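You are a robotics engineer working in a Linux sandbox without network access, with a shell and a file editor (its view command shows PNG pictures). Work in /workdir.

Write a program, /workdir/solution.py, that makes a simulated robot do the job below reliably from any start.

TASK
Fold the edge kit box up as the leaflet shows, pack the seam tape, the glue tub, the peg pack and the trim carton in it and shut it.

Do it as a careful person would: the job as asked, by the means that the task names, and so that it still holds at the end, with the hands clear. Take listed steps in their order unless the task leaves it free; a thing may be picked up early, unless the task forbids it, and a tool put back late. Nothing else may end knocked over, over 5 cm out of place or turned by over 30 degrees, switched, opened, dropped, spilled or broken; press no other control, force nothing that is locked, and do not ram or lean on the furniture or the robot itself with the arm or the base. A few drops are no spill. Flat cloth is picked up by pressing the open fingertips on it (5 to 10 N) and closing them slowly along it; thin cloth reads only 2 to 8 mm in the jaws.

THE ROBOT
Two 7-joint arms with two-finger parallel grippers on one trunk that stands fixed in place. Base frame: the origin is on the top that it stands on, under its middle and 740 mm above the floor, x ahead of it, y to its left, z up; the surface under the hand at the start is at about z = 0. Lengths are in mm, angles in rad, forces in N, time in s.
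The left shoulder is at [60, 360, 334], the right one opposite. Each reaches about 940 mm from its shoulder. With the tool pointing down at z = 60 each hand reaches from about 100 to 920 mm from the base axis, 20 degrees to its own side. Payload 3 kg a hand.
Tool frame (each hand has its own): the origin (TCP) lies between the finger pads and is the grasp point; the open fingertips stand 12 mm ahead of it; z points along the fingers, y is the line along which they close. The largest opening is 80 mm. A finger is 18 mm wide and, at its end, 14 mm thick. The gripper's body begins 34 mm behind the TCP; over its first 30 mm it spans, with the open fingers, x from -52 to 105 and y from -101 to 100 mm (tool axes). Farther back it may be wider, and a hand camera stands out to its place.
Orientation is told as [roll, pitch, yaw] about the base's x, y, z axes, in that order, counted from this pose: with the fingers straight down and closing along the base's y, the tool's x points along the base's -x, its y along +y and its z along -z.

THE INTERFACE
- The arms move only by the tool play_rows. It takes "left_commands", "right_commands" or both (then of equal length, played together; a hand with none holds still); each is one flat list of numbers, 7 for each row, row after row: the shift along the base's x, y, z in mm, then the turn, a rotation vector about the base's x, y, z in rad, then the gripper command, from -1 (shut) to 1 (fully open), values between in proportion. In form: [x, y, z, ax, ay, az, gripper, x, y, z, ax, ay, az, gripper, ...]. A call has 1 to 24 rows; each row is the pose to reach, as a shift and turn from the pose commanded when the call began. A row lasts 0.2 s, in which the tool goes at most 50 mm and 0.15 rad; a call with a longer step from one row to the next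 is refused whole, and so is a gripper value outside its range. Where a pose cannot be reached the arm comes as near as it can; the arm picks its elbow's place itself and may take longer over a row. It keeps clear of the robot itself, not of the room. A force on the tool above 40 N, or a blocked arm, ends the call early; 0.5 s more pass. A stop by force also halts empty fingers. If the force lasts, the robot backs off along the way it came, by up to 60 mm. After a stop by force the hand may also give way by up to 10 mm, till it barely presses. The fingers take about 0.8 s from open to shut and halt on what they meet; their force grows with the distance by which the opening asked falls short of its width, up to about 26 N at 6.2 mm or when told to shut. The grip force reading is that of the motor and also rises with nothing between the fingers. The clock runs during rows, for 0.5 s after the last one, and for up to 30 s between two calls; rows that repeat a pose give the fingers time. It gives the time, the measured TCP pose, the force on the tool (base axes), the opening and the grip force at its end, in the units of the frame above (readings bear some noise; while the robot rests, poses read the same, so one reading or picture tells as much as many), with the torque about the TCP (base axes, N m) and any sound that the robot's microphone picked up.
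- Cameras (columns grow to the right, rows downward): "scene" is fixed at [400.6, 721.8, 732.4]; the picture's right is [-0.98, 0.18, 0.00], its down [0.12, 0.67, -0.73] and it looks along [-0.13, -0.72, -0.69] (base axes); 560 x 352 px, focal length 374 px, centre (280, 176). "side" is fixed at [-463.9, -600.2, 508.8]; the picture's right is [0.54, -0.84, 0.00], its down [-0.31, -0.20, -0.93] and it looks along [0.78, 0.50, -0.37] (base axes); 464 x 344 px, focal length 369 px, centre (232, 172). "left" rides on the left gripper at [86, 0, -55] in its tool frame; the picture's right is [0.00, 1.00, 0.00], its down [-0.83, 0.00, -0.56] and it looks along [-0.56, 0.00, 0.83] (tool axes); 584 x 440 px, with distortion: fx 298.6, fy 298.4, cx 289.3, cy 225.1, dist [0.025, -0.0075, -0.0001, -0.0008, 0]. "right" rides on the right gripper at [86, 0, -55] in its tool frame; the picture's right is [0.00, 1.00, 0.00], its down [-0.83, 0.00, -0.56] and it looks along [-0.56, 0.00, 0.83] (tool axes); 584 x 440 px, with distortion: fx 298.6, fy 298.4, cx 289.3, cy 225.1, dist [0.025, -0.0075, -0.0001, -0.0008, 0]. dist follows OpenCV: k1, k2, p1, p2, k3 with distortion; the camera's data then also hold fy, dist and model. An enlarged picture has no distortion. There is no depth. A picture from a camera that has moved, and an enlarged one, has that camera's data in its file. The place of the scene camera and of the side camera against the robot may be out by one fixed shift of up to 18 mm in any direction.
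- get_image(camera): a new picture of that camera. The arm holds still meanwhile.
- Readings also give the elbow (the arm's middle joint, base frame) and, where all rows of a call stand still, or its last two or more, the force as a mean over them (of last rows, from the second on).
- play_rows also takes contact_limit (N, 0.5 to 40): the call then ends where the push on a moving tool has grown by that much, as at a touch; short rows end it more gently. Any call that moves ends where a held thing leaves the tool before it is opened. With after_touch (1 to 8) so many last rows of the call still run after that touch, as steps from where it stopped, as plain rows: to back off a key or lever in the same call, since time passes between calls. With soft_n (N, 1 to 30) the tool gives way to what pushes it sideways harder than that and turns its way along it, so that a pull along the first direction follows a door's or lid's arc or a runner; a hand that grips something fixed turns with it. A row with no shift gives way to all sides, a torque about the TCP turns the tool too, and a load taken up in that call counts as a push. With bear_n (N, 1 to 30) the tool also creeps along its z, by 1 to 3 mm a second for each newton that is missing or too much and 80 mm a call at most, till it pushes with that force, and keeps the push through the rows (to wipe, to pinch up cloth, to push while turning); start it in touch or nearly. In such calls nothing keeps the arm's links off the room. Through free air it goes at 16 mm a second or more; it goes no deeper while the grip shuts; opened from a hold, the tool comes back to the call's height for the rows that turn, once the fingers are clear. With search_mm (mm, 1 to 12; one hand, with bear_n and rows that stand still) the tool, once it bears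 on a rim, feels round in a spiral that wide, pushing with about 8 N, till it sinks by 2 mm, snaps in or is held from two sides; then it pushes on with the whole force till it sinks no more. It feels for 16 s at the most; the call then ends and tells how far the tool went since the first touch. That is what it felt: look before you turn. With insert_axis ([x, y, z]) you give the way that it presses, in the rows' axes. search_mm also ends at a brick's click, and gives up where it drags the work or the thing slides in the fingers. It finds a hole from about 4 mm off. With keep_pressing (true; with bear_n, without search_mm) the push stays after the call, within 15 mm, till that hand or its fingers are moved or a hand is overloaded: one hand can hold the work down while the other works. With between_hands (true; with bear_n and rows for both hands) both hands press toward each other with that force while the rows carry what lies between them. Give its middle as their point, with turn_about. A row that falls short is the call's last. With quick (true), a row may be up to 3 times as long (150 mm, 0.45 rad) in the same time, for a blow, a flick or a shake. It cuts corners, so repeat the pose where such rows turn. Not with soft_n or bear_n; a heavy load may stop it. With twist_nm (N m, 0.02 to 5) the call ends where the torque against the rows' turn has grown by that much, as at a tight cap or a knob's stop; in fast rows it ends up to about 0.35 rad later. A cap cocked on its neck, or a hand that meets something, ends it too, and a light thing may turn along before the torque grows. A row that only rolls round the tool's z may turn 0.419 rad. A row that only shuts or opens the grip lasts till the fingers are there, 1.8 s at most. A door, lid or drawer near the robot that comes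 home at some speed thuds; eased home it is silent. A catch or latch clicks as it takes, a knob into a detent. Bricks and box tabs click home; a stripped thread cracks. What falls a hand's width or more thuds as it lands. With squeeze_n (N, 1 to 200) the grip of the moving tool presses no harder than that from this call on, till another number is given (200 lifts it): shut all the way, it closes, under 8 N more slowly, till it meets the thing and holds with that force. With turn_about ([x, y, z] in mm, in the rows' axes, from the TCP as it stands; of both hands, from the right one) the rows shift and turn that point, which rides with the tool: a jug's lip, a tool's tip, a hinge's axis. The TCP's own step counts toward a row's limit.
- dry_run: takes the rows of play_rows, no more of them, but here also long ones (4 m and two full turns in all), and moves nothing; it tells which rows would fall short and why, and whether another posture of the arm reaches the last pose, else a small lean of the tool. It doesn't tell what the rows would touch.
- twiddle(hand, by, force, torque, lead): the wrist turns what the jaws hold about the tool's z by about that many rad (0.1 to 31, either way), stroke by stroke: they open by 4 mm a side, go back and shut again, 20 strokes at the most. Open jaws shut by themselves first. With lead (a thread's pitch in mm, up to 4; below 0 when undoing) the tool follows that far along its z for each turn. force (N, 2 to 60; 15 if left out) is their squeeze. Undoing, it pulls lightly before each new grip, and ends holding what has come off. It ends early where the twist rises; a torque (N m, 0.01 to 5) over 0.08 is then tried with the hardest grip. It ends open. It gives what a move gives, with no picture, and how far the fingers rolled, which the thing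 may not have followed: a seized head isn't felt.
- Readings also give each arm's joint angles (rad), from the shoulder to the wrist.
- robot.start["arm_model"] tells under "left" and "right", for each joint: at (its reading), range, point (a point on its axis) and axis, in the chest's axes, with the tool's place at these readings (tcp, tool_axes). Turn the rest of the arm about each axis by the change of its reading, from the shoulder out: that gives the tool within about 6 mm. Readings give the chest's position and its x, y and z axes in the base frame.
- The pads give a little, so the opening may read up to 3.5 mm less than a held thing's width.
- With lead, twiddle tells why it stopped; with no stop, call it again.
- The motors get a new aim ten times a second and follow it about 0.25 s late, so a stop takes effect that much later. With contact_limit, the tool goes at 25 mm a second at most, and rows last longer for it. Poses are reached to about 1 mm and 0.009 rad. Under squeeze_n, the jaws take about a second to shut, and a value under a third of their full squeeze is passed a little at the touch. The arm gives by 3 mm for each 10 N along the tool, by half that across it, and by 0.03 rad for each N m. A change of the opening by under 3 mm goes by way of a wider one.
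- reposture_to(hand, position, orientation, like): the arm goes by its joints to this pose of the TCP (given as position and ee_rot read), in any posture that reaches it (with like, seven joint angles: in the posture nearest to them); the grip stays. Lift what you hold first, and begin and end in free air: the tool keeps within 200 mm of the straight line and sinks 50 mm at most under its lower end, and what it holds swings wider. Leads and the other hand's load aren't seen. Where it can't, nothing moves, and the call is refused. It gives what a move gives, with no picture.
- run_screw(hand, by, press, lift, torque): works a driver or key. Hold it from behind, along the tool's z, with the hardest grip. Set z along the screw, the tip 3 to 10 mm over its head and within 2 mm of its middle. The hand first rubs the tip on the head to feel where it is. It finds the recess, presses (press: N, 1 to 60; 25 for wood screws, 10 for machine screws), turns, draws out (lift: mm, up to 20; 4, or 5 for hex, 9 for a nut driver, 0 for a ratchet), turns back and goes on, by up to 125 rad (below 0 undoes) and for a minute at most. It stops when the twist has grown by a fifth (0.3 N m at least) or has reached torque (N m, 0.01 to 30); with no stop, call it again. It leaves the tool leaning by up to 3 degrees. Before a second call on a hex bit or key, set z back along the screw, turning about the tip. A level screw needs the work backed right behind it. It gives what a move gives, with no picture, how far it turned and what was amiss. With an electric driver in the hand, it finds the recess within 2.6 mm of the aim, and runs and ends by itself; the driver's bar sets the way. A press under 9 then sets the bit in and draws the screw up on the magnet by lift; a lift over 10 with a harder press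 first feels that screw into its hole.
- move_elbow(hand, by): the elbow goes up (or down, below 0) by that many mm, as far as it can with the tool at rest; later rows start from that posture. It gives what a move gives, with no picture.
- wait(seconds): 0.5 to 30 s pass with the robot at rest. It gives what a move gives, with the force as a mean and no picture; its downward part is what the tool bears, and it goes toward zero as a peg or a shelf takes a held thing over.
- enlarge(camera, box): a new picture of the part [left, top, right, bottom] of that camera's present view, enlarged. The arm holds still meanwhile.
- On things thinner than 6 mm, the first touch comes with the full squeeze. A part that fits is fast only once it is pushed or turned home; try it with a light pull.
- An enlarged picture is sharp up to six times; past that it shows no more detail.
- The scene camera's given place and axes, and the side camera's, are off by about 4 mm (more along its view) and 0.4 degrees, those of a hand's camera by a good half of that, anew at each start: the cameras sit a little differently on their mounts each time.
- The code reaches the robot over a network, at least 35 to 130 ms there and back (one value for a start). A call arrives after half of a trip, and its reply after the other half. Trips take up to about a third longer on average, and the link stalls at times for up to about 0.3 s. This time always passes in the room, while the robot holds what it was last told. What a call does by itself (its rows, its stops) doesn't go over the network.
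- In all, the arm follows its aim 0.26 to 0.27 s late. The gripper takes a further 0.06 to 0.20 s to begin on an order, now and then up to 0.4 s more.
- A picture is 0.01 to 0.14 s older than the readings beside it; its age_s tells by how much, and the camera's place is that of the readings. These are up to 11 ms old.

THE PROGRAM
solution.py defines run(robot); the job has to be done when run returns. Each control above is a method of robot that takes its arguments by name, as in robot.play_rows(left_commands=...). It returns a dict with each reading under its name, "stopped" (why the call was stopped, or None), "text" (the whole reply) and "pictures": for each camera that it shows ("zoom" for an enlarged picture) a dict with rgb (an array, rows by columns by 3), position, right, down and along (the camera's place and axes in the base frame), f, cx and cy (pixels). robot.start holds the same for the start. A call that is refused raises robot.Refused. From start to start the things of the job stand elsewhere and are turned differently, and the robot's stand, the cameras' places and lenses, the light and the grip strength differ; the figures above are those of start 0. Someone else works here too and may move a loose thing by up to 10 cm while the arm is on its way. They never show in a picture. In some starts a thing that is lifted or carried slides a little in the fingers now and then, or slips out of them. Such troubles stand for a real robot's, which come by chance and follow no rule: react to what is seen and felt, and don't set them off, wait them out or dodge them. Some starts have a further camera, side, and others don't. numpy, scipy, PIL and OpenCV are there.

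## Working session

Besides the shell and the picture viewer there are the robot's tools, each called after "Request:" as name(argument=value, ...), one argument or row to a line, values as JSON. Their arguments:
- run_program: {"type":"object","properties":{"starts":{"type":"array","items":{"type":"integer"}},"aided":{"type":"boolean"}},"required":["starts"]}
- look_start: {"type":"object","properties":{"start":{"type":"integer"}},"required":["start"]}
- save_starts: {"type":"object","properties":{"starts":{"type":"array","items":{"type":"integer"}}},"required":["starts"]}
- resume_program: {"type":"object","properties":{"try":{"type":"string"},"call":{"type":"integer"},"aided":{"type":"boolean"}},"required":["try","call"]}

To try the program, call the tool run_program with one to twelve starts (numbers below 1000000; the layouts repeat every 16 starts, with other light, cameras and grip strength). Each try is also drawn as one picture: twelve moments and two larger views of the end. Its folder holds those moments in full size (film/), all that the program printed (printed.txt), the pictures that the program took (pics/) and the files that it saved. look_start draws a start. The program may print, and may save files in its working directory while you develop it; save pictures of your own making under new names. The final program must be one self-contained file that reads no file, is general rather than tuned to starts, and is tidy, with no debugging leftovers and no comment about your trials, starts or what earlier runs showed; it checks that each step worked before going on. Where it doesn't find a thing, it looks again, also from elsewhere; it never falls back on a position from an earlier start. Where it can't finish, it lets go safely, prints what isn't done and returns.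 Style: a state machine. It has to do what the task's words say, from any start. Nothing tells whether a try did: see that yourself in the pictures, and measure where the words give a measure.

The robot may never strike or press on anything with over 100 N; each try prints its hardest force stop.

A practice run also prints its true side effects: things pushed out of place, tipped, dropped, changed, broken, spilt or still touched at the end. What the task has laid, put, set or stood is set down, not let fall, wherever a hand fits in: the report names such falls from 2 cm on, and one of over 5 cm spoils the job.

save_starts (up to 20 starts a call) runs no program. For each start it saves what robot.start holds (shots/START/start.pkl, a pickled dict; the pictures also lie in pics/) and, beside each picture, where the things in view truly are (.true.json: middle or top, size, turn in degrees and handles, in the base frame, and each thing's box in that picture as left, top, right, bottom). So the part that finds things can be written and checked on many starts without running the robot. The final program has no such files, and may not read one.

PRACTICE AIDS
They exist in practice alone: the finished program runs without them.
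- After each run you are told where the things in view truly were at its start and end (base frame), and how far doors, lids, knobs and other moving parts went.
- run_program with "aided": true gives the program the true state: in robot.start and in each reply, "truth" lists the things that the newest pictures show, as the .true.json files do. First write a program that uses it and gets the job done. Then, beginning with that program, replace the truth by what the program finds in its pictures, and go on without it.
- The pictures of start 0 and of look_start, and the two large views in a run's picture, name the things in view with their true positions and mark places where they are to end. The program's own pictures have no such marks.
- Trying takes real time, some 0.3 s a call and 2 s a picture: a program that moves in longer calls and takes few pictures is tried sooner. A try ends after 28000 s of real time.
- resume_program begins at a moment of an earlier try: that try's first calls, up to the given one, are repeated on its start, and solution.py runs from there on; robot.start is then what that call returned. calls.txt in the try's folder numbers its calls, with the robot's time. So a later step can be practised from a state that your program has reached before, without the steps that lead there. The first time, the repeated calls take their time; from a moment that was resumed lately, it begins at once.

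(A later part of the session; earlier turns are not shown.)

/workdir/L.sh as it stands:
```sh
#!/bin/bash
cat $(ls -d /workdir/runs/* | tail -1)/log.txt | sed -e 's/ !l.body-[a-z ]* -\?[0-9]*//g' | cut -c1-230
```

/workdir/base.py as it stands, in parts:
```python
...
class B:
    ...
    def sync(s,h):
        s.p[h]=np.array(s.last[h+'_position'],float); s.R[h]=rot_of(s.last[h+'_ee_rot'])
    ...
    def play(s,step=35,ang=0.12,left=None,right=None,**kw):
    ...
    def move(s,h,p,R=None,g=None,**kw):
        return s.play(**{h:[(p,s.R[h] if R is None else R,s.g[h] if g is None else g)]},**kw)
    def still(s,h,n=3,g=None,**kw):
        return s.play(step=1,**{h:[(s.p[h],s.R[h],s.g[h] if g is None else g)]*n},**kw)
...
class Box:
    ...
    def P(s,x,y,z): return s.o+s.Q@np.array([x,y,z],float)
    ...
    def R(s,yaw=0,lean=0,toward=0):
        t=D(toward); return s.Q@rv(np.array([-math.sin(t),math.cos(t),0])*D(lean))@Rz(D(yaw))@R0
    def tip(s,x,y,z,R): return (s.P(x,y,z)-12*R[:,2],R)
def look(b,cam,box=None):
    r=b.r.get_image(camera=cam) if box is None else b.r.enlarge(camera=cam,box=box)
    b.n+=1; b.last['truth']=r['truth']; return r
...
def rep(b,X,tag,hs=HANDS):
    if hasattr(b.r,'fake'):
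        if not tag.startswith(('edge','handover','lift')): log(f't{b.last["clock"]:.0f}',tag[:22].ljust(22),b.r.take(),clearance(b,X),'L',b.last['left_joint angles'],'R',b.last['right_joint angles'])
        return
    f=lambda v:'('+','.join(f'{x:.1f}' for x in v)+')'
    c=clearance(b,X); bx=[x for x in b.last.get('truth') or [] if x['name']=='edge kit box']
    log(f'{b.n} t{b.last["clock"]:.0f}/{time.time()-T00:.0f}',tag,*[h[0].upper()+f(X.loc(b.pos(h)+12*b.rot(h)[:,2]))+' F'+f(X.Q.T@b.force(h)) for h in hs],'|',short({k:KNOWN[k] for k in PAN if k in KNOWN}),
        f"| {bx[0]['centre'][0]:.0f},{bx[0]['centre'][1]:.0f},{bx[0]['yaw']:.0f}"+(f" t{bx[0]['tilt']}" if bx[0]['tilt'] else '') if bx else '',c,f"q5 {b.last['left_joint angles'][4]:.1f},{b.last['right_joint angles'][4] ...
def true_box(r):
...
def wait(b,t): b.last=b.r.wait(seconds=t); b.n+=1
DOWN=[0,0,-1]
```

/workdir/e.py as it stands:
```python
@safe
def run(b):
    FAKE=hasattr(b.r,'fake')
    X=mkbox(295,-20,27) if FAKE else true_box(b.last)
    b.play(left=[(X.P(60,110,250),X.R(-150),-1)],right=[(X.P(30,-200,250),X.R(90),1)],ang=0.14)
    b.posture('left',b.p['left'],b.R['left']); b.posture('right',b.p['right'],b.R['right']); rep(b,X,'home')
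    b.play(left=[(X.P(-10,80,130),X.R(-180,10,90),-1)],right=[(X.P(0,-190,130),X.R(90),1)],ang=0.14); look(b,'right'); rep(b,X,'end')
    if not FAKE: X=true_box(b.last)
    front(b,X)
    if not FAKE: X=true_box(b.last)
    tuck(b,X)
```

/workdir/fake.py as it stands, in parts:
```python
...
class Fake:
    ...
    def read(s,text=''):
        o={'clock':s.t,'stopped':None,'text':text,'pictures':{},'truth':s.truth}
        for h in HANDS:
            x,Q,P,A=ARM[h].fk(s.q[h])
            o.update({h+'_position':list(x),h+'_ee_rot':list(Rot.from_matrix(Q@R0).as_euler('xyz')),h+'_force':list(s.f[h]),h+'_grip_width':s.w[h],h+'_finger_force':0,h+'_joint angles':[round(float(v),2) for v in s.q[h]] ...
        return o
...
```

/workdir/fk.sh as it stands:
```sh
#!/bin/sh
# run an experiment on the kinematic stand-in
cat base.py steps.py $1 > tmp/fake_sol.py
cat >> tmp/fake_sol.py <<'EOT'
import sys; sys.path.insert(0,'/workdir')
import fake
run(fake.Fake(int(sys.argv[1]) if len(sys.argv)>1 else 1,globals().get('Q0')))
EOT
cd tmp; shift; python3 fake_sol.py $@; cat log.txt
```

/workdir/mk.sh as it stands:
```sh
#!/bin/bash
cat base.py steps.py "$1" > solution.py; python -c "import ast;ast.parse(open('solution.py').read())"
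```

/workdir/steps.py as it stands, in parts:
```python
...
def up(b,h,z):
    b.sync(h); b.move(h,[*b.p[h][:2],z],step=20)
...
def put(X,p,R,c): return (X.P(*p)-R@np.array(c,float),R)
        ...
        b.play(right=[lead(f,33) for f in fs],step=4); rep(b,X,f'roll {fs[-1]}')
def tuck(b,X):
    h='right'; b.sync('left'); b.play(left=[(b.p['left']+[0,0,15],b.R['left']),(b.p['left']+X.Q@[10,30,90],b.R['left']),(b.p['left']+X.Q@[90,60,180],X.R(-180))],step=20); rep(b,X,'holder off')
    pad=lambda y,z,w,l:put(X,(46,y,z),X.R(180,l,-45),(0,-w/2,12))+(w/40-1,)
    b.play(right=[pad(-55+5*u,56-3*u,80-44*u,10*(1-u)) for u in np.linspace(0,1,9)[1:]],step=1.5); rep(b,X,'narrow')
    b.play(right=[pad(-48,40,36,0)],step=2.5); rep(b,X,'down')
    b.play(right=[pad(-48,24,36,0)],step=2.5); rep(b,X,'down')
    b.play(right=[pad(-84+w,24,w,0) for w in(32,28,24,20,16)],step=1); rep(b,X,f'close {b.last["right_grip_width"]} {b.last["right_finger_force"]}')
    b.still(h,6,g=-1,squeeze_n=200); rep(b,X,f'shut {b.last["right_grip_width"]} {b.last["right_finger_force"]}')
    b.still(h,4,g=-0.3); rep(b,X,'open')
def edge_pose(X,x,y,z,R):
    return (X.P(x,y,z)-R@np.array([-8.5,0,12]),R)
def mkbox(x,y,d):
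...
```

Request:
resume_program(
  try="038_start1",
  call=79,
  aided=true,
)

```text
start 1: the program crashed; ended at 189 s after 4 calls; force stops 0; side effects: none; picture: runs/043_start1/film.png
truly, at the start (base frame, mm): edge kit box middle [246.0, -175.0, 2.0], turned 19.0 degrees; seam tape middle [248.0, -511.0, 10.0], turned 173.0 degrees; edge kit box inside top [245.0, -173.0, 3.0], turned 19.0 degrees; glue tub middle [141.0, -576.0, 12.0], turned -8.0 degrees; peg pack middle [412.0, -487.0, 11.0], turned 135.0 degrees; trim carton middle [255.0, -629.0, 10.0], turned 100.0 degrees; box leaflet middle [570.0, -217.0, 133.0], turned -91.0 degrees; edge kit box right back ear middle [316.0, -39.0, 2.0], turned to 0.0 degrees (shut 90.0, open 0.0); edge kit box inner wall middle [299.0, -328.0, 2.0], turned to 0.0 degrees (shut 90.0, open 0.0); edge kit box right side middle [351.0, -138.0, 2.0], turned to 0.0 degrees (shut 90.0, open 0.0); edge kit box wall top middle [290.0, -302.0, 2.0], turned to -0.0 degrees (shut 90.0, open 0.0); edge kit box right front ear middle [386.0, -240.0, 2.0], turned to -0.0 degrees (shut 90.0, open 0.0); edge kit box right lid wing middle [272.0, 57.0, 2.0], turned to 0.0 degrees (shut 90.0, open 0.0); edge kit box front wall middle [280.0, -275.0, 2.0], turned to -0.0 degrees (shut 90.0, open 0.0); edge kit box left front ear middle [176.0, -313.0, 2.0], turned to -0.0 degrees (shut 90.0, open 0.0); edge kit box back wall middle [211.0, -75.0, 2.0], turned to -0.0 degrees (shut 90.0, open 0.0)
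truly, at the end (base frame, mm): edge kit box middle [297.0, -19.0, 2.0], turned 27.0 degrees; seam tape middle [248.0, -511.0, 10.0], turned 173.0 degrees; edge kit box inside top [296.0, -18.0, 3.0], turned 27.0 degrees; glue tub middle [141.0, -576.0, 12.0], turned -8.0 degrees; peg pack middle [412.0, -487.0, 11.0], turned 135.0 degrees; trim carton middle [255.0, -629.0, 10.0], turned 100.0 degrees; edge kit box right back ear middle [329.0, 116.0, 26.0], turned to -1.0 degrees (shut 90.0, open 0.0); box leaflet middle [570.0, -217.0, 133.0], turned -91.0 degrees; edge kit box right front ear middle [389.0, -66.0, 30.0], turned to 79.9 degrees (shut 90.0, open 0.0); edge kit box right side middle [377.0, 22.0, 26.0], turned to 81.5 degrees (shut 90.0, open 0.0); edge kit box inner wall middle [370.0, -163.0, 2.0], turned to -0.0 degrees (shut 90.0, open 0.0); edge kit box back wall middle [248.0, 75.0, 2.0], turned to -0.0 degrees (shut 90.0, open 0.0); edge kit box wall top middle [357.0, -139.0, 2.0], turned to 0.0 degrees (shut 90.0, open 0.0); edge kit box left front ear middle [278.0, -119.0, 30.0], turned to 86.0 degrees (shut 90.0, open 0.0); edge kit box front wall middle [345.0, -114.0, 2.0], turned to 0.0 degrees (shut 90.0, open 0.0); edge kit box left back ear middle [168.0, 34.0, 26.0], turned to -0.8 degrees (shut 90.0, open 0.0)
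truly, parts that move: edge kit box right back ear turns from 90 (shut) to 0 (open) degrees: 0 at the start, -1 to 0 on the way, -1 at the end; edge kit box inner wall turns from 90 (shut) to 0 (open) degrees: 0 at the start, 0 to 0 on the way, -0 at the end; edge kit box right side turns from 90 (shut) to 0 (open) degrees: 0 at the start, 0 to 81.5 on the way, 81.5 at the end; edge kit box wall top turns from 90 (shut) to 0 (open) degrees: -0 at the start, -0 to -0 on the way, 0 at the end; edge kit box right front ear turns from 90 (shut) to 0 (open) degrees: -0 at the start, -0 to 79.9 on the way, 79.9 at the end; edge kit box right lid wing turns from 90 (shut) to 0 (open) degrees: 0 at the start, 0 to 0 on the way, 0 at the end; edge kit box front wall turns from 90 (shut) to 0 (open) degrees: -0 at the start, -0 to -0 on the way, 0 at the end; edge kit box left front ear turns from 90 (shut) to 0 (open) degrees: -0 at the start, -0 to 86 on the way, 86 at the end
Traceback (most recent call last):
  File "solution.py", line 298, in run
    try: f(b)
         ~^^^
  File "solution.py", line 306, in run
    b.posture('left',b.p['left'],b.R['left']); b.posture('right',b.p['right'],b.R['right']); rep(b,X,'home')
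                                                                                             ~~~^^^^^^^^^^^^
  File "solution.py", line 168, in rep
    if not tag.startswith(('edge','handover','lift')): log(f't{b.last["clock"]:.0f}',tag[:22].ljust(22),b.r.take(),clearance(b,X),'L',b.last['left_joint angles'],'R',b.last['right_joint angles'])
                                                                                                        ~~~~~~~~^^
Refused: no such method
```

```bash
cd /workdir; ./L.sh | cut -c1-230
```

```text
   posture left [0.834, -0.504, -0.017, 2.803, -0.012, 0.841, -1.318] 2.0 [ 0.4 -0.2 -0.2]
   posture right [0.461, -0.353, 0.002, 2.676, -0.002, 0.813, -1.578] 4.9 [ 0.1  0.1 -0.3]
```

```bash
cd /workdir; sed -i "s/hasattr(b.r,'fake')/type(b.r).__name__=='Fake'/" base.py e.py; ./mk.sh e.py
```

```text
(no output)
```

Request:
resume_program(
  try="038_start1",
  call=79,
  aided=true,
)

```text
start 1: the program ran to its end; ended at 251 s after 33 calls; force stops 2, the hardest at 44 N; side effects: edge box inner is still touched; picture: runs/044_start1/film.png
truly, at the start (base frame, mm): edge kit box middle [246.0, -175.0, 2.0], turned 19.0 degrees; seam tape middle [248.0, -511.0, 10.0], turned 173.0 degrees; edge kit box inside top [245.0, -173.0, 3.0], turned 19.0 degrees; glue tub middle [141.0, -576.0, 12.0], turned -8.0 degrees; peg pack middle [412.0, -487.0, 11.0], turned 135.0 degrees; trim carton middle [255.0, -629.0, 10.0], turned 100.0 degrees; box leaflet middle [570.0, -217.0, 133.0], turned -91.0 degrees; edge kit box right back ear middle [316.0, -39.0, 2.0], turned to 0.0 degrees (shut 90.0, open 0.0); edge kit box inner wall middle [299.0, -328.0, 2.0], turned to 0.0 degrees (shut 90.0,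 open 0.0); edge kit box right side middle [351.0, -138.0, 2.0], turned to 0.0 degrees (shut 90.0, open 0.0); edge kit box wall top middle [290.0, -302.0, 2.0], turned to -0.0 degrees (shut 90.0, open 0.0); edge kit box right front ear middle [386.0, -240.0, 2.0], turned to -0.0 degrees (shut 90.0, open 0.0); edge kit box right lid wing middle [272.0, 57.0, 2.0], turned to 0.0 degrees (shut 90.0, open 0.0); edge kit box front wall middle [280.0, -275.0, 2.0], turned to -0.0 degrees (shut 90.0, open 0.0); edge kit box left front ear middle [176.0, -313.0, 2.0], turned to -0.0 degrees (shut 90.0, open 0.0); edge kit box back wall middle [211.0, -75.0, 2.0], turned to -0.0 degrees (shut 90.0, open 0.0)
truly, at the end (base frame, mm): edge kit box middle [291.0, -5.0, 2.0], turned 28.0 degrees; seam tape middle [248.0, -511.0, 10.0], turned 173.0 degrees; edge kit box inside top [290.0, -3.0, 3.0], turned 28.0 degrees; glue tub middle [141.0, -576.0, 12.0], turned -8.0 degrees; peg pack middle [412.0, -487.0, 11.0], turned 135.0 degrees; trim carton middle [255.0, -629.0, 10.0], turned 100.0 degrees; edge kit box right front ear middle [378.0, -47.0, 26.0], turned to 89.9 degrees (shut 90.0, open 0.0); edge kit box wall top middle [332.0, -84.0, 50.0], turned to 93.3 degrees (shut 90.0, open 0.0); edge kit box inner wall middle [319.0, -59.0, 50.0], turned to 9.8 degrees (shut 90.0, open 0.0); edge kit box front wall middle [331.0, -82.0, 26.0], turned to 77.0 degrees (shut 90.0, open 0.0); edge kit box right side middle [368.0, 36.0, 26.0], turned to 89.4 degrees (shut 90.0, open 0.0); edge kit box left front ear middle [276.0, -101.0, 26.0], turned to 90.4 degrees (shut 90.0, open 0.0); edge kit box left side middle [214.0, -45.0, 26.0], turned to 89.4 degrees (shut 90.0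, open 0.0); edge kit box right back ear middle [319.0, 129.0, 26.0], turned to -0.9 degrees (shut 90.0, open 0.0); edge kit box back wall middle [241.0, 89.0, 2.0], turned to 0.0 degrees (shut 90.0, open 0.0); edge kit box left back ear middle [164.0, 48.0, 26.0], turned to -0.8 degrees (shut 90.0, open 0.0)
truly, parts that move: edge kit box right back ear turns from 90 (shut) to 0 (open) degrees: 0 at the start, -1 to 0 on the way, -0.9 at the end; edge kit box inner wall turns from 90 (shut) to 0 (open) degrees: 0 at the start, 0 to 15 on the way, 9.8 at the end; edge kit box right side turns from 90 (shut) to 0 (open) degrees: 0 at the start, 0 to 90 on the way, 89.4 at the end; edge kit box wall top turns from 90 (shut) to 0 (open) degrees: -0 at the start, -0 to 94.7 on the way, 93.3 at the end; edge kit box right front ear turns from 90 (shut) to 0 (open) degrees: -0 at the start, -0 to 94.4 on the way, 89.9 at the end; edge kit box right lid wing turns from 90 (shut) to 0 (open) degrees: 0 at the start, 0 to 0.1 on the way, 0.1 at the end; edge kit box front wall turns from 90 (shut) to 0 (open) degrees: -0 at the start, -0 to 81.1 on the way, 77 at the end; edge kit box left front ear turns from 90 (shut) to 0 (open) degrees: -0 at the start, -0 to 93.3 on the way, 90.4 at the end
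```

```bash
cd /workdir; ./L.sh | cut -c1-230
```

```text
   posture left [0.834, -0.503, -0.023, 2.803, -0.016, 0.84, -1.323] 2.1 [ 0.4  0.2 -0.5]
   posture right [0.459, -0.344, 0.002, 2.667, 0.002, 0.822, -1.581] 4.9 [-0.2 -0.4 -0.3]
3 t189/8 home L(60.5,110.0,237.7) F(-0.1,0.3,-0.7) R(29.6,-200.2,237.7) F(-0.5,0.7,0.7) | RS=82 LS=81 RFE=80 LFE=86 | 297,-19,27  q5 -0.0,0.0 el 798
5 t192/11 end L(-11.0,76.8,119.3) F(-1.3,0.5,-0.3) R(-0.4,-189.8,118.4) F(-0.5,0.0,-0.4) | RS=82 LS=81 RFE=80 LFE=86 | 297,-19,27  q5 0.1,0.0 el 659
9 t199/17 hold L(-35.0,51.3,4.0) F(0.3,1.1,19.2) | RS=82 LS=81 RFE=80 LFE=86 | 297,-19,27  q5 -0.0,0.0 el 490
15 t208/26 edge [106.  -52.1   1.7] R(-0.2,-198.2,2.3) F(0.4,-6.1,-0.4) | RS=82 LS=81 RFE=80 LFE=86 | 297,-19,27  q5 -0.0,-0.0 el 451
17 t212/30 handover [105.3  52.9   2.8] R(1.0,-197.0,4.7) F(1.2,-7.5,0.1) | RS=82 LS=81 RFE=80 LFE=86 FW=2 | 297,-19,27  q5 -0.0,-0.0 el 455
18 t214/32 lift 8 [104.   53.3  13.5] R(1.4,-195.8,15.2) F(2.4,-5.5,0.3) | RS=82 LS=81 RFE=80 LFE=86 FW=5 WT=4 IW=3 | 297,-19,27  q5 -0.0,-0.0 el 461
19 t216/35 lift 19 [99.  53.3 32.2] R(1.4,-191.0,34.0) F(1.0,-3.9,-0.3) | RS=82 LS=81 RFE=80 LFE=86 FW=12 WT=8 IW=7 | 297,-19,27  q5 -0.0,-0.0 el 466
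20 t219/38 lift 30 [91.3 52.1 50.4] R(0.3,-183.6,52.4) F(-0.2,-1.3,-0.4) | RS=82 LS=81 RFE=80 LFE=86 FW=21 WT=9 IW=8 | 296,-19,27  q5 -0.0,-0.0 el 475
21 t220/40 rise L(-35.1,51.7,4.0) F(0.8,2.4,25.0) R(0.1,-164.6,66.0) F(-2.0,-5.0,2.6) | RS=82 LS=81 RFE=80 LFE=86 FW=22 WT=25 IW=15 | 297,-19,27  q5 -0.0,-0.0 el 475
22 t223/43 rise L(-35.3,51.6,4.0) F(-0.5,2.2,24.3) R(18.4,-163.8,87.2) F(3.2,-2.4,0.8) | RS=82 LS=81 RFE=80 LFE=86 FW=43 WT=38 IW=12 | 296,-19,27  q5 -0.0,0.2 el 485
23 t225/47 rise L(-35.3,51.5,4.0) F(-0.4,2.6,24.7) R(46.0,-133.2,88.4) F(-0.1,-0.4,2.6) | RS=79 LS=81 RFE=84 LFE=86 FW=68 WT=37 IW=11 | 296,-19,27  q5 -0.0,0.2 el 475
24 t227/49 roll 30 L(-35.2,51.4,4.0) F(-0.9,2.5,23.9) R(46.3,-114.9,81.7) F(1.4,-1.2,3.0) | RS=79 LS=81 RFE=86 LFE=86 FW=75 WT=47 IW=12 | 296,-19,27  q5 -0.0,0.2 el 467
25 t229/51 roll 60 L(-35.2,51.4,4.0) F(-0.3,2.5,24.0) R(46.4,-100.2,69.2) F(-1.5,-0.9,3.8) | RS=80 LS=81 RFE=89 LFE=88 FW=79 WT=61 IW=13 | 296,-19,27  q5 -0.0,0.2 el 462
26 t230/53 roll 88 L(-35.2,51.4,4.0) F(-0.3,2.5,24.6) R(46.2,-93.6,54.1) F(2.1,1.7,6.5) | RS=85 LS=85 RFE=94 LFE=93 FW=80 WT=76 IW=15 | 296,-19,27  !l.small-left side 2 q5 -0.0,0.2 el 456
   resync left [-0.6  0.5 -8.6]
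27 t234/57 holder off L(54.7,114.8,175.0) F(-0.2,-0.4,-0.7) R(46.3,-94.5,53.1) F(2.1,0.5,4.1) | RS=85 LS=86 RFE=94 LFE=92 FW=80 WT=78 IW=15 | 296,-19,27  q5 -0.2,0.2 el 709
28 t239/62 narrow L(54.5,114.7,174.8) F(0.8,0.8,-0.1) R(45.7,-67.7,53.8) F(0.5,-1.5,2.9) | RS=88 LS=88 RFE=92 LFE=93 FW=81 WT=87 IW=11 | 294,-17,27  q5 -0.2,-0.1 el 683
29 t241/64 down L(54.6,114.8,174.9) F(-0.2,0.1,0.0) R(48.0,-65.9,51.1) F(-6.1,-2.9,25.5) | RS=89 LS=89 RFE=91 LFE=93 FW=81 WT=91 IW=11 | 295,-15,27  q5 -0.2,-0.1 el 680
   NOTE ['stopped in row 3 (right hand): the force on the tool passed its limit at 44 N (the readings are from after the stop); the commanded pose is now the measured one']
30 t242/65 down L(54.7,114.9,174.8) F(0.3,0.8,0.1) R(48.2,-65.5,51.5) F(-0.3,-1.1,3.6) | RS=89 LS=89 RFE=89 LFE=90 FW=79 WT=91 IW=12 | 295,-14,27  q5 -0.2,-0.2 el 678
   NOTE ['stopped in row 15 (right hand): the force on the tool passed its limit at 41 N (the readings are from after the stop); the commanded pose is now the measured one']
31 t246/69 close 32.7 0.2 L(54.6,114.8,174.8) F(0.1,0.3,-1.4) R(48.8,-65.5,51.6) F(0.3,-0.0,4.7) | RS=90 LS=90 RFE=89 LFE=89 FW=78 WT=93 IW=11 | 295,-13,27  q5 -0.2,-0.2 el 678
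32 t248/72 shut 0.0 18.2 L(54.6,114.8,174.8) F(-0.0,0.1,0.1) R(49.0,-64.9,51.8) F(0.0,0.6,5.2) | RS=90 LS=90 RFE=89 LFE=89 FW=75 WT=95 IW=11 | 297,-16,27  q5 -0.2,-0.2 el 680
33 t250/75 open L(54.5,114.7,174.8) F(0.0,0.0,-0.1) R(48.9,-64.9,52.4) F(-0.1,-0.6,2.4) | RS=89 LS=89 RFE=90 LFE=90 FW=77 WT=93 IW=10 | 291,-5,28  q5 -0.2,-0.2 el 679
```

```bash
cd /workdir; python3 - <<'EOF'
s=open('steps.py').read()
a=s.index('def tuck('); z=s.index('def edge_pose(')
s=s[:a]+'''def tuck(b,X):
    h='right'
    pad=lambda y,z,w,l:put(X,(46,y,z),X.R(180,l,-60),(0,-w/2,12))+(w/40-1,)
    b.play(right=[pad(-53+2*u,54-6*u,80-30*u,10) for u in np.linspace(0,1,7)[1:]],step=1.5); rep(b,X,'narrow')
    b.play(right=[pad(-50,38,46,6)],step=2.5); rep(b,X,'down')
    b.play(right=[pad(-54,24,36,0)],step=2.5); rep(b,X,'down')
    b.sync('left'); b.play(left=[(b.p['left']+[0,0,15],b.R['left']),(b.p['left']+X.Q@[0,40,90],b.R['left'])],step=20); rep(b,X,'holder off')
    b.play(right=[pad(-86+w,24,w,0) for w in(32,28,24,20,16)],step=1); rep(b,X,f'close {b.last["right_grip_width"]} {b.last["right_finger_force"]}')
    b.still(h,6,g=-1,squeeze_n=200); rep(b,X,f'shut {b.last["right_grip_width"]} {b.last["right_finger_force"]}')
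    b.still(h,4,g=-0.3); rep(b,X,'open')
'''+s[z:]
open('steps.py','w').write(s)
EOF
./fk.sh e.py | tail -8
cat > e.py <<'EOF'
@safe
def run(b):
    X=true_box(b.last)
    tuck(b,X)
    up(b,'right',130); look(b,'right'); rep(b,X,'end')
EOF
./mk.sh e.py; sed -n '100,108p' runs/044_start1/calls.txt | cut -c1-150
```

```text
t50 roll 88                gap 74 l67/bulge  L [1.01, 0.43, 0.11, 2.81, 0.14, -0.36, -1.7] R [0.44, 0.27, 0.24, 2.57, 0.21, 0.42, -3.14]
t53 narrow                 gap 57 l67/bulge  L [1.01, 0.43, 0.11, 2.81, 0.14, -0.36, -1.7] R [0.44, 0.29, 0.28, 2.58, 0.27, 0.34, -3.16]
t55 down                   gap 45 l67/bulge  L [1.01, 0.43, 0.11, 2.81, 0.14, -0.36, -1.7] R [0.55, 0.31, 0.19, 2.59, 0.16, 0.27, -3.03]
t56 down                   gap 42 l67/bulge  L [1.01, 0.43, 0.11, 2.81, 0.14, -0.36, -1.7] R [0.75, 0.34, 0.01, 2.6, -0.02, 0.2, -2.83]
t59 holder off             gap 12 hand/bulge  L [0.94, -0.04, 0.1, 3.02, -0.19, -0.1, -1.44] R [0.75, 0.34, 0.01, 2.6, -0.02, 0.2, -2.83]
t61 close 16.0 0           gap 11 hand/bulge  L [0.94, -0.04, 0.1, 3.02, -0.19, -0.1, -1.44] R [0.74, 0.34, 0.01, 2.61, -0.02, 0.19, -2.85]
t63 shut 0.0 0             gap 16 hand/bulge  L [0.94, -0.04, 0.1, 3.02, -0.19, -0.1, -1.44] R [0.74, 0.34, 0.01, 2.61, -0.02, 0.19, -2.85]
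t65 open                   gap 16 hand/bulge  L [0.94, -0.04, 0.1, 3.02, -0.19, -0.1, -1.44] R [0.74, 0.34, 0.01, 2.61, -0.02, 0.19, -2.85]
100 220.3 s play_rows
101 222.8 s play_rows
102 225.1 s play_rows
103 226.9 s play_rows
104 228.6 s play_rows
105 230.2 s play_rows
106 234.2 s play_rows
107 238.9 s play_rows
108 240.7 s play_rows
```

```bash
cd /workdir; sed -i "s/b.play(left=\[(b.p\['left'\]+\[0,0,15\],b.R\['left'\]),(b.p\['left'\]+X.Q@\[0,40,90\],b.R\['left'\])\],step=20)/b.play(left=[(b.p['left']+[0,0,25],b.R['left'])],step=20)/" steps.py; ./mk.sh e.py
```

```text
(no output)
```

Request:
resume_program(
  try="044_start1",
  call=105,
  aided=true,
)

```text
start 1: the program ran to its end; ended at 248 s after 9 calls; force stops 0; side effects: none; picture: runs/045_start1/film.png
truly, at the start (base frame, mm): edge kit box middle [246.0, -175.0, 2.0], turned 19.0 degrees; seam tape middle [248.0, -511.0, 10.0], turned 173.0 degrees; edge kit box inside top [245.0, -173.0, 3.0], turned 19.0 degrees; glue tub middle [141.0, -576.0, 12.0], turned -8.0 degrees; peg pack middle [412.0, -487.0, 11.0], turned 135.0 degrees; trim carton middle [255.0, -629.0, 10.0], turned 100.0 degrees; box leaflet middle [570.0, -217.0, 133.0], turned -91.0 degrees; edge kit box right back ear middle [316.0, -39.0, 2.0], turned to 0.0 degrees (shut 90.0, open 0.0); edge kit box inner wall middle [299.0, -328.0, 2.0], turned to 0.0 degrees (shut 90.0, open 0.0); edge kit box right side middle [351.0, -138.0, 2.0], turned to 0.0 degrees (shut 90.0, open 0.0); edge kit box wall top middle [290.0, -302.0, 2.0], turned to -0.0 degrees (shut 90.0, open 0.0); edge kit box right front ear middle [386.0, -240.0, 2.0], turned to -0.0 degrees (shut 90.0, open 0.0); edge kit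 box right lid wing middle [272.0, 57.0, 2.0], turned to 0.0 degrees (shut 90.0, open 0.0); edge kit box front wall middle [280.0, -275.0, 2.0], turned to -0.0 degrees (shut 90.0, open 0.0); edge kit box left front ear middle [176.0, -313.0, 2.0], turned to -0.0 degrees (shut 90.0, open 0.0); edge kit box back wall middle [211.0, -75.0, 2.0], turned to -0.0 degrees (shut 90.0, open 0.0)
truly, at the end (base frame, mm): edge kit box middle [308.0, -31.0, 2.0], turned 28.0 degrees; seam tape middle [248.0, -511.0, 10.0], turned 173.0 degrees; edge kit box inside top [307.0, -30.0, 3.0], turned 28.0 degrees; glue tub middle [141.0, -576.0, 12.0], turned -8.0 degrees; peg pack middle [412.0, -487.0, 11.0], turned 135.0 degrees; trim carton middle [255.0, -629.0, 10.0], turned 100.0 degrees; edge kit box back wall middle [259.0, 63.0, 2.0], turned to 0.1 degrees (shut 90.0, open 0.0); edge kit box left back ear middle [179.0, 20.0, 26.0], turned to -0.5 degrees (shut 90.0, open 0.0); edge kit box inner wall middle [351.0, -113.0, 61.0], turned to 35.5 degrees (shut 90.0, open 0.0); edge kit box left side middle [228.0, -74.0, 26.0], turned to 80.8 degrees (shut 90.0, open 0.0); edge kit box right front ear middle [401.0, -76.0, 30.0], turned to 80.7 degrees (shut 90.0, open 0.0); edge kit box wall top middle [360.0, -130.0, 43.0], turned to 54.6 degrees (shut 90.0, open 0.0); edge kit box front wall middle [353.0, -117.0, 21.0], turned to 50.8 degrees (shut 90.0, open 0.0); edge kit box right side middle [388.0, 11.0, 26.0], turned to 81.8 degrees (shut 90.0, open 0.0); edge kit box right back ear middle [339.0, 104.0, 26.0], turned to -0.6 degrees (shut 90.0, open 0.0); edge kit box left front ear middle [291.0, -131.0, 30.0], turned to 86.1 degrees (shut 90.0, open 0.0)
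truly, parts that move: edge kit box right back ear turns from 90 (shut) to 0 (open) degrees: 0 at the start, -1 to 0 on the way, -0.6 at the end; edge kit box inner wall turns from 90 (shut) to 0 (open) degrees: 0 at the start, 0 to 69.5 on the way, 35.5 at the end; edge kit box right side turns from 90 (shut) to 0 (open) degrees: 0 at the start, 0 to 91.8 on the way, 81.8 at the end; edge kit box wall top turns from 90 (shut) to 0 (open) degrees: -0 at the start, -0 to 95.7 on the way, 54.6 at the end; edge kit box right front ear turns from 90 (shut) to 0 (open) degrees: -0 at the start, -0 to 94.8 on the way, 80.7 at the end; edge kit box right lid wing turns from 90 (shut) to 0 (open) degrees: 0 at the start, 0 to 0 on the way, 0 at the end; edge kit box front wall turns from 90 (shut) to 0 (open) degrees: -0 at the start, -0 to 89.5 on the way, 50.8 at the end; edge kit box left front ear turns from 90 (shut) to 0 (open) degrees: -0 at the start, -0 to 95 on the way, 86.1 at the end
```

```bash
cd /workdir; ./L.sh | cut -c1-230
```

```text
1 t234/61 narrow L(-35.3,51.1,3.8) F(-0.4,2.0,23.4) R(46.2,-79.4,46.2) F(-0.8,-6.1,10.3) | RS=90 LS=90 RFE=90 LFE=92 FW=78 WT=92 IW=16 | 296,-19,27  !l.small-left side 0 !l.small-left back ear 1 q5 -0.0,0.2 el 449
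2 t235/62 down L(-35.3,51.1,3.8) F(-0.3,2.4,24.3) R(46.9,-74.7,39.6) F(-1.4,-4.0,14.6) | RS=92 LS=92 RFE=95 LFE=95 FW=84 WT=85 IW=34 | 296,-19,27  !l.small-left side 0 !l.small-left back ear 1 q5 -0.0,0.1 el 438
3 t237/64 down L(-35.2,51.0,3.8) F(-0.1,3.0,24.0) R(45.2,-71.9,22.7) F(0.2,2.7,2.1) | RS=90 LS=90 RFE=90 LFE=90 FW=88 WT=93 IW=52 | 296,-19,27  !l.small-left side 0 !l.small-left back ear 1 q5 -0.0,-0.1 el 411
   resync left [ 0.   0.8 -8.8]
4 t239/67 holder off L(-34.9,51.7,20.0) F(0.4,-0.1,-1.4) R(45.3,-72.8,22.3) F(-0.5,-0.6,0.6) | RS=89 LS=89 RFE=90 LFE=90 FW=88 WT=92 IW=47 | 299,-24,27  q5 -0.0,-0.1 el 432
5 t242/72 close 19.9 12.8 L(-34.9,51.7,20.0) F(0.3,-1.0,-0.7) R(45.9,-79.0,22.7) F(-0.0,-0.4,3.2) | RS=90 LS=90 RFE=90 LFE=90 FW=89 WT=96 IW=64 | 299,-24,27  q5 -0.0,-0.1 el 435
6 t244/75 shut 19.2 20.9 L(-34.9,51.6,20.0) F(0.0,0.1,0.1) R(45.1,-78.7,23.3) F(0.4,-0.3,2.2) | RS=89 LS=89 RFE=90 LFE=90 FW=90 WT=91 IW=70 | 298,-24,27  q5 -0.0,-0.1 el 435
7 t245/77 open L(-34.8,51.6,20.0) F(-0.2,-0.0,-0.1) R(44.9,-78.5,22.9) F(-0.1,0.4,2.2) | RS=89 LS=89 RFE=90 LFE=90 FW=88 WT=87 IW=62 | 299,-26,27  q5 -0.0,-0.1 el 430
9 t248/81 end L(-34.8,51.7,19.9) F(0.3,0.8,0.1) R(45.1,-79.3,117.5) F(-0.1,0.4,0.2) | RS=82 LS=81 RFE=81 LFE=86 FW=51 WT=55 IW=36 | 308,-31,28  q5 -0.0,-0.0 el 488
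```

```bash
cd /workdir; cat > e.py <<'EOF'
@safe
def run(b):
    X=true_box(b.last); h='right'
    pad=lambda y,z,w,l:put(X,(46,y,z),X.R(180,l,-60),(0,-w/2,12))+(w/40-1,)
    b.play(right=[pad(-50,8,36,0)],step=2.5); rep(b,X,'deep')
    for w in (28,22,16,10):
        b.play(right=[pad(-84+w,8,w,0)]*2,step=1); rep(b,X,f'close {b.last["right_grip_width"]} {b.last["right_finger_force"]}',[h])
    b.still(h,6,g=-1,squeeze_n=200); rep(b,X,f'shut {b.last["right_grip_width"]} {b.last["right_finger_force"]}',[h])
    wait(b,3); rep(b,X,f'shut {b.last["right_grip_width"]} {b.last["right_finger_force"]}',[h])
    b.still(h,4,g=-0.3); rep(b,X,'open',[h])
    up(b,'right',130); look(b,'right'); rep(b,X,'end')
EOF
./mk.sh e.py
```

```text
(no output)
```

Request:
resume_program(
  try="045_start1",
  call=109,
  aided=true,
)

```text
start 1: the program ran to its end; ended at 257 s after 10 calls; force stops 0; side effects: none; picture: runs/046_start1/film.png
truly, at the start (base frame, mm): edge kit box middle [246.0, -175.0, 2.0], turned 19.0 degrees; seam tape middle [248.0, -511.0, 10.0], turned 173.0 degrees; edge kit box inside top [245.0, -173.0, 3.0], turned 19.0 degrees; glue tub middle [141.0, -576.0, 12.0], turned -8.0 degrees; peg pack middle [412.0, -487.0, 11.0], turned 135.0 degrees; trim carton middle [255.0, -629.0, 10.0], turned 100.0 degrees; box leaflet middle [570.0, -217.0, 133.0], turned -91.0 degrees; edge kit box right back ear middle [316.0, -39.0, 2.0], turned to 0.0 degrees (shut 90.0, open 0.0); edge kit box inner wall middle [299.0, -328.0, 2.0], turned to 0.0 degrees (shut 90.0, open 0.0); edge kit box right side middle [351.0, -138.0, 2.0], turned to 0.0 degrees (shut 90.0, open 0.0); edge kit box wall top middle [290.0, -302.0, 2.0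], turned to -0.0 degrees (shut 90.0, open 0.0); edge kit box right front ear middle [386.0, -240.0, 2.0], turned to -0.0 degrees (shut 90.0, open 0.0); edge kit box right lid wing middle [272.0, 57.0, 2.0], turned to 0.0 degrees (shut 90.0, open 0.0); edge kit box front wall middle [280.0, -275.0, 2.0], turned to -0.0 degrees (shut 90.0, open 0.0); edge kit box left front ear middle [176.0, -313.0, 2.0], turned to -0.0 degrees (shut 90.0, open 0.0); edge kit box back wall middle [211.0, -75.0, 2.0], turned to -0.0 degrees (shut 90.0, open 0.0)
truly, at the end (base frame, mm): edge kit box middle [308.0, -33.0, 2.0], turned 27.0 degrees; seam tape middle [248.0, -511.0, 10.0], turned 173.0 degrees; edge kit box inside top [307.0, -32.0, 3.0], turned 27.0 degrees; glue tub middle [141.0, -576.0, 12.0], turned -8.0 degrees; peg pack middle [412.0, -487.0, 11.0], turned 135.0 degrees; trim carton middle [255.0, -629.0, 10.0], turned 100.0 degrees; edge kit box back wall middle [259.0, 62.0, 2.0], turned to -0.1 degrees (shut 90.0, open 0.0); edge kit box left back ear middle [179.0, 20.0, 26.0], turned to -0.6 degrees (shut 90.0, open 0.0); edge kit box inner wall middle [348.0, -111.0, 56.0], turned to 50.9 degrees (shut 90.0, open 0.0); edge kit box left side middle [227.0, -74.0, 26.0], turned to 80.8 degrees (shut 90.0, open 0.0); edge kit box right front ear middle [400.0, -79.0, 30.0], turned to 81.0 degrees (shut 90.0, open 0.0); edge kit box wall top middle [358.0, -132.0, 43.0], turned to 55.2 degrees (shut 90.0, open 0.0); edge kit box front wall middle [352.0, -119.0, 21.0], turned to 51.9 degrees (shut 90.0, open 0.0); edge kit box right side middle [388.0, 8.0, 26.0], turned to 81.7 degrees (shut 90.0, open 0.0); edge kit box right back ear middle [340.0, 102.0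, 26.0], turned to -0.7 degrees (shut 90.0, open 0.0); edge kit box left front ear middle [289.0, -133.0, 30.0], turned to 86.1 degrees (shut 90.0, open 0.0)
truly, parts that move: edge kit box right back ear turns from 90 (shut) to 0 (open) degrees: 0 at the start, -0.9 to 0 on the way, -0.7 at the end; edge kit box inner wall turns from 90 (shut) to 0 (open) degrees: 0 at the start, 0 to 94.9 on the way, 50.9 at the end; edge kit box right side turns from 90 (shut) to 0 (open) degrees: 0 at the start, 0 to 91.8 on the way, 81.7 at the end; edge kit box wall top turns from 90 (shut) to 0 (open) degrees: -0 at the start, -0 to 96.5 on the way, 55.2 at the end; edge kit box right front ear turns from 90 (shut) to 0 (open) degrees: -0 at the start, -0 to 94.8 on the way, 81 at the end; edge kit box right lid wing turns from 90 (shut) to 0 (open) degrees: 0 at the start, 0 to 0 on the way, 0 at the end; edge kit box front wall turns from 90 (shut) to 0 (open) degrees: -0 at the start, -0 to 90.1 on the way, 51.9 at the end; edge kit box left front ear turns from 90 (shut) to 0 (open) degrees: -0 at the start, -0 to 95 on the way, 86.1 at the end
```

```bash
cd /workdir; ./L.sh | cut -c1-230
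```

```text
1 t241/17 deep L(-36.0,57.3,19.6) F(-0.3,-0.6,0.0) R(46.3,-68.1,10.0) F(1.1,-1.1,3.3) | RS=90 LS=90 RFE=90 LFE=90 FW=88 WT=96 IW=51 | 300,-27,26  q5 -0.0,-0.1 el 421
   NOTE ['stopped in row 2 (right hand): the held thing left the tool; the commanded pose is now the measured one']
2 t242/19 close 31.7 0.7 R(46.0,-68.6,8.7) F(-0.4,1.1,2.3) | RS=90 LS=90 RFE=90 LFE=90 FW=89 WT=96 IW=56 | 299,-25,26  q5 -0.0,-0.1 el 418
3 t244/21 close 24.9 10.5 R(45.9,-73.2,9.0) F(0.4,1.0,3.0) | RS=90 LS=90 RFE=90 LFE=90 FW=89 WT=96 IW=64 | 299,-27,26  q5 -0.0,-0.1 el 426
4 t245/23 close 24.3 12.9 R(45.8,-76.5,9.0) F(-1.0,-0.4,3.6) | RS=90 LS=90 RFE=90 LFE=90 FW=89 WT=94 IW=66 | 301,-29,26  q5 -0.0,-0.1 el 428
5 t247/25 close 24.0 12.9 R(45.4,-79.1,9.1) F(-0.1,2.0,3.4) | RS=90 LS=90 RFE=90 LFE=90 FW=89 WT=94 IW=67 | 302,-32,26  q5 -0.0,-0.1 el 427
6 t249/28 shut 20.8 21.4 R(45.4,-79.9,9.2) F(0.1,-0.5,3.7) | RS=89 LS=89 RFE=90 LFE=90 FW=90 WT=82 IW=82 | 301,-31,26  !r.body-wall top 2 !r.body-inner wall 2 q5 -0.0,-0.1 el 428
7 t252/35 shut 17.2 18.8 R(45.4,-79.7,9.2) F(-0.1,-1.4,3.7) | RS=89 LS=88 RFE=90 LFE=90 FW=90 WT=74 IW=95 | 300,-29,26  !r.body-wall top 1 !r.body-inner wall 1 q5 -0.0,-0.1 el 429
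   resync right [-0.6 -0.8  2.3]
8 t254/37 open R(45.2,-79.4,10.3) F(-0.1,0.4,1.3) | RS=88 LS=88 RFE=89 LFE=89 FW=88 WT=76 IW=82 | 302,-33,26  !r.body-wall top 2 !r.body-inner wall 2 q5 -0.0,-0.1 el 426
10 t257/42 end L(-36.0,57.4,19.5) F(1.4,0.2,-0.2) R(45.4,-79.7,116.0) F(0.4,0.4,-0.3) | RS=82 LS=81 RFE=81 LFE=86 FW=52 WT=55 IW=51 | 308,-33,27  q5 -0.0,-0.0 el 485
```

```bash
cd /workdir; cat > e.py <<'EOF'
@safe
def run(b):
    X=true_box(b.last); h='right'
    pad=lambda y,z,w,l:put(X,(46,y,z),X.R(180,l,-90),(0,-w/2,12))+(w/40-1,)
    b.play(right=[pad(-50,8,36,0)],step=2.5,squeeze_n=200); rep(b,X,'deep')
    b.play(right=[pad(-58,8,26,0)],step=2.5)
    b.still(h,3,g=-1); rep(b,X,f'shut {b.last["right_grip_width"]} {b.last["right_finger_force"]}',[h])
    for i in range(8):
        wait(b,1.5); rep(b,X,f'shut {b.last["right_grip_width"]} {b.last["right_finger_force"]} {b.last["text"][-120:] if "clic" in b.last["text"] else ""}',[h])
    b.still(h,4,g=-0.3); rep(b,X,'open',[h])
    up(b,'right',130); look(b,'right'); rep(b,X,'end')
EOF
./mk.sh e.py
```

```text
(no output)
```

Request:
resume_program(
  try="045_start1",
  call=109,
  aided=true,
)

```text
start 1: the program ran to its end; ended at 265 s after 14 calls; force stops 0; side effects: none; picture: runs/047_start1/film.png
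truly, at the start (base frame, mm): edge kit box middle [246.0, -175.0, 2.0], turned 19.0 degrees; seam tape middle [248.0, -511.0, 10.0], turned 173.0 degrees; edge kit box inside top [245.0, -173.0, 3.0], turned 19.0 degrees; glue tub middle [141.0, -576.0, 12.0], turned -8.0 degrees; peg pack middle [412.0, -487.0, 11.0], turned 135.0 degrees; trim carton middle [255.0, -629.0, 10.0], turned 100.0 degrees; box leaflet middle [570.0, -217.0, 133.0], turned -91.0 degrees; edge kit box right back ear middle [316.0, -39.0, 2.0], turned to 0.0 degrees (shut 90.0, open 0.0); edge kit box inner wall middle [299.0, -328.0, 2.0], turned to 0.0 degrees (shut 90.0, open 0.0); edge kit box right side middle [351.0, -138.0, 2.0], turned to 0.0 degrees (shut 90.0, open 0.0); edge kit box wall top middle [290.0, -302.0, 2.0], turned to -0.0 degrees (shut 90.0, open 0.0); edge kit box right front ear middle [386.0, -240.0, 2.0], turned to -0.0 degrees (shut 90.0, open 0.0); edge kit box right lid wing middle [272.0, 57.0, 2.0], turned to 0.0 degrees (shut 90.0, open 0.0); edge kit box front wall middle [280.0, -275.0, 2.0], turned to -0.0 degrees (shut 90.0, open 0.0); edge kit box left front ear middle [176.0, -313.0, 2.0], turned to -0.0 degrees (shut 90.0, open 0.0); edge kit box back wall middle [211.0, -75.0, 2.0], turned to -0.0 degrees (shut 90.0, open 0.0)
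truly, at the end (base frame, mm): edge kit box middle [296.0, -19.0, 2.0], turned 26.0 degrees; seam tape middle [248.0, -511.0, 10.0], turned 173.0 degrees; edge kit box inside top [295.0, -17.0, 3.0], turned 26.0 degrees; glue tub middle [141.0, -576.0, 12.0], turned -8.0 degrees; peg pack middle [412.0, -487.0, 11.0], turned 135.0 degrees; trim carton middle [255.0, -629.0, 10.0], turned 100.0 degrees; edge kit box back wall middle [249.0, 77.0, 2.0], turned to -0.0 degrees (shut 90.0, open 0.0); edge kit box left back ear middle [170.0, 37.0, 26.0], turned to -0.8 degrees (shut 90.0, open 0.0); edge kit box left side middle [218.0, -57.0, 26.0], turned to 88.5 degrees (shut 90.0, open 0.0); edge kit box wall top middle [330.0, -89.0, 51.0], turned to 74.7 degrees (shut 90.0, open 0.0); edge kit box right front ear middle [382.0, -64.0, 27.0], turned to 89.6 degrees (shut 90.0, open 0.0); edge kit box inner wall middle [329.0, -86.0, 28.0], turned to 104.2 degrees (shut 90.0, open 0.0); edge kit box front wall middle [332.0, -92.0, 26.0], turned to 89.6 degrees (shut 90.0, open 0.0); edge kit box right back ear middle [328.0, 115.0, 26.0], turned to -0.9 degrees (shut 90.0, open 0.0); edge kit box right side middle [374.0, 20.0, 26.0], turned to 88.5 degrees (shut 90.0, open 0.0); edge kit box left front ear middle [278.0, -115.0, 27.0], turned to 89.6 degrees (shut 90.0, open 0.0)
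truly, parts that move: edge kit box right back ear turns from 90 (shut) to 0 (open) degrees: 0 at the start, -0.9 to 0 on the way, -0.9 at the end; edge kit box inner wall turns from 90 (shut) to 0 (open) degrees: 0 at the start, 0 to 108 on the way, 104.2 at the end; edge kit box right side turns from 90 (shut) to 0 (open) degrees: 0 at the start, 0 to 91.8 on the way, 88.5 at the end; edge kit box wall top turns from 90 (shut) to 0 (open) degrees: -0 at the start, -0 to 96.5 on the way, 74.7 at the end; edge kit box right front ear turns from 90 (shut) to 0 (open) degrees: -0 at the start, -0 to 94.8 on the way, 89.6 at the end; edge kit box right lid wing turns from 90 (shut) to 0 (open) degrees: 0 at the start, 0 to 0 on the way, 0 at the end; edge kit box front wall turns from 90 (shut) to 0 (open) degrees: -0 at the start, -0 to 90 on the way, 89.6 at the end; edge kit box left front ear turns from 90 (shut) to 0 (open) degrees: -0 at the start, -0 to 95 on the way, 89.6 at the end
```

```bash
cd /workdir; ./L.sh | cut -c1-230
```

```text
1 t241/15 deep L(-36.0,57.3,19.6) F(-0.3,-0.6,0.0) R(46.3,-68.1,10.0) F(1.1,-1.1,3.3) | RS=90 LS=90 RFE=90 LFE=90 FW=88 WT=96 IW=51 | 300,-27,26  q5 -0.0,-0.1 el 421
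3 t244/21 shut 17.5 18.0 R(46.8,-71.4,9.1) F(-0.2,-1.1,3.2) | RS=88 LS=88 RFE=90 LFE=90 FW=90 WT=75 IW=93 | 298,-22,27  !r.body-wall top 1 !r.body-inner wall 1 q5 -0.0,-0.1 el 420
4 t246/24 shut 16.5 15.8  R(46.7,-71.4,9.1) F(-0.2,-1.5,3.5) | RS=88 LS=88 RFE=90 LFE=90 FW=90 WT=74 IW=96 | 298,-22,27  !r.body-wall top 1 !r.body-inner wall 1 q5 -0.0,-0.1 el 424
5 t248/27 shut 9.3 22.6  R(45.9,-71.1,8.9) F(-0.1,-1.1,3.1) | RS=88 LS=88 RFE=90 LFE=90 FW=90 WT=72 IW=108 | 296,-18,26  !r.body-wall top 1 !r.body-inner wall 1 q5 -0.0,-0.1 el 420
6 t250/31 shut 9.3 22.7  R(45.8,-71.0,8.8) F(-0.1,0.0,3.3) | RS=88 LS=88 RFE=90 LFE=90 FW=90 WT=72 IW=108 | 295,-18,26  !r.body-wall top 1 !r.body-inner wall 1 q5 -0.0,-0.1 el 420
7 t252/34 shut 9.3 23.1  R(45.8,-71.0,8.8) F(-0.1,0.3,3.2) | RS=88 LS=88 RFE=90 LFE=90 FW=90 WT=72 IW=108 | 295,-18,26  !r.body-wall top 1 !r.body-inner wall 1 q5 -0.0,-0.1 el 420
8 t255/38 shut 9.3 23.2  R(45.8,-71.0,8.8) F(-0.2,0.1,3.4) | RS=88 LS=88 RFE=90 LFE=90 FW=90 WT=72 IW=108 | 295,-18,26  !r.body-wall top 1 !r.body-inner wall 1 q5 -0.0,-0.1 el 420
9 t257/41 shut 9.3 23.1  R(45.7,-71.1,8.8) F(-0.2,0.3,3.4) | RS=88 LS=88 RFE=90 LFE=90 FW=90 WT=73 IW=108 | 295,-18,26  !r.body-wall top 1 !r.body-inner wall 1 q5 -0.0,-0.1 el 420
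10 t259/46 shut 9.3 23.1  R(45.7,-71.1,8.8) F(-0.3,0.2,3.2) | RS=88 LS=88 RFE=90 LFE=90 FW=90 WT=73 IW=108 | 295,-18,26  !r.body-wall top 1 !r.body-inner wall 1 q5 -0.0,-0.1 el 420
11 t261/49 shut 9.3 22.7  R(45.7,-71.1,8.8) F(-0.5,0.2,3.3) | RS=88 LS=88 RFE=90 LFE=90 FW=90 WT=73 IW=107 | 295,-18,26  !r.body-wall top 1 !r.body-inner wall 1 q5 -0.0,-0.1 el 420
12 t263/50 open R(45.8,-71.4,7.8) F(-0.0,-0.2,0.5) | RS=88 LS=88 RFE=90 LFE=90 FW=90 WT=75 IW=104 | 296,-19,26  !r.body-right front ear 2 !r.body-front wall 2 !r.body-wall top -0 !r.body-inner wall -0 q5 -0.0,-0.1 el 422
14 t265/53 end L(-36.0,57.3,19.6) F(-0.2,0.4,-0.1) R(47.2,-71.6,118.4) F(0.2,0.4,-0.1) | RS=88 LS=88 RFE=90 LFE=90 FW=90 WT=75 IW=104 | 296,-19,26  q5 -0.0,-0.0 el 483
```

```bash
cd /workdir; cat > e.py <<'EOF'
@safe
def run(b):
    X=true_box(b.last); h='right'; R=X.R(180)
    b.play(right=[X.tip(30,-76,80,R)+(-1,),X.tip(30,-76,60,R)])
    b.move(h,*X.tip(30,-76,45,R),contact_limit=3,step=2); rep(b,X,'touch',[h])
    for F in(6,12,20,28):
        b.still(h,6,bear_n=F,insert_axis=DOWN); rep(b,X,f'press {F}',[h])
    up(b,'right',130); look(b,'right'); rep(b,X,'end')
    b.play(right=[(X.P(30,-40,130),X.R(180,25,90))]); look(b,'right'); look(b,'left')
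EOF
./mk.sh e.py
```

```text
(no output)
```

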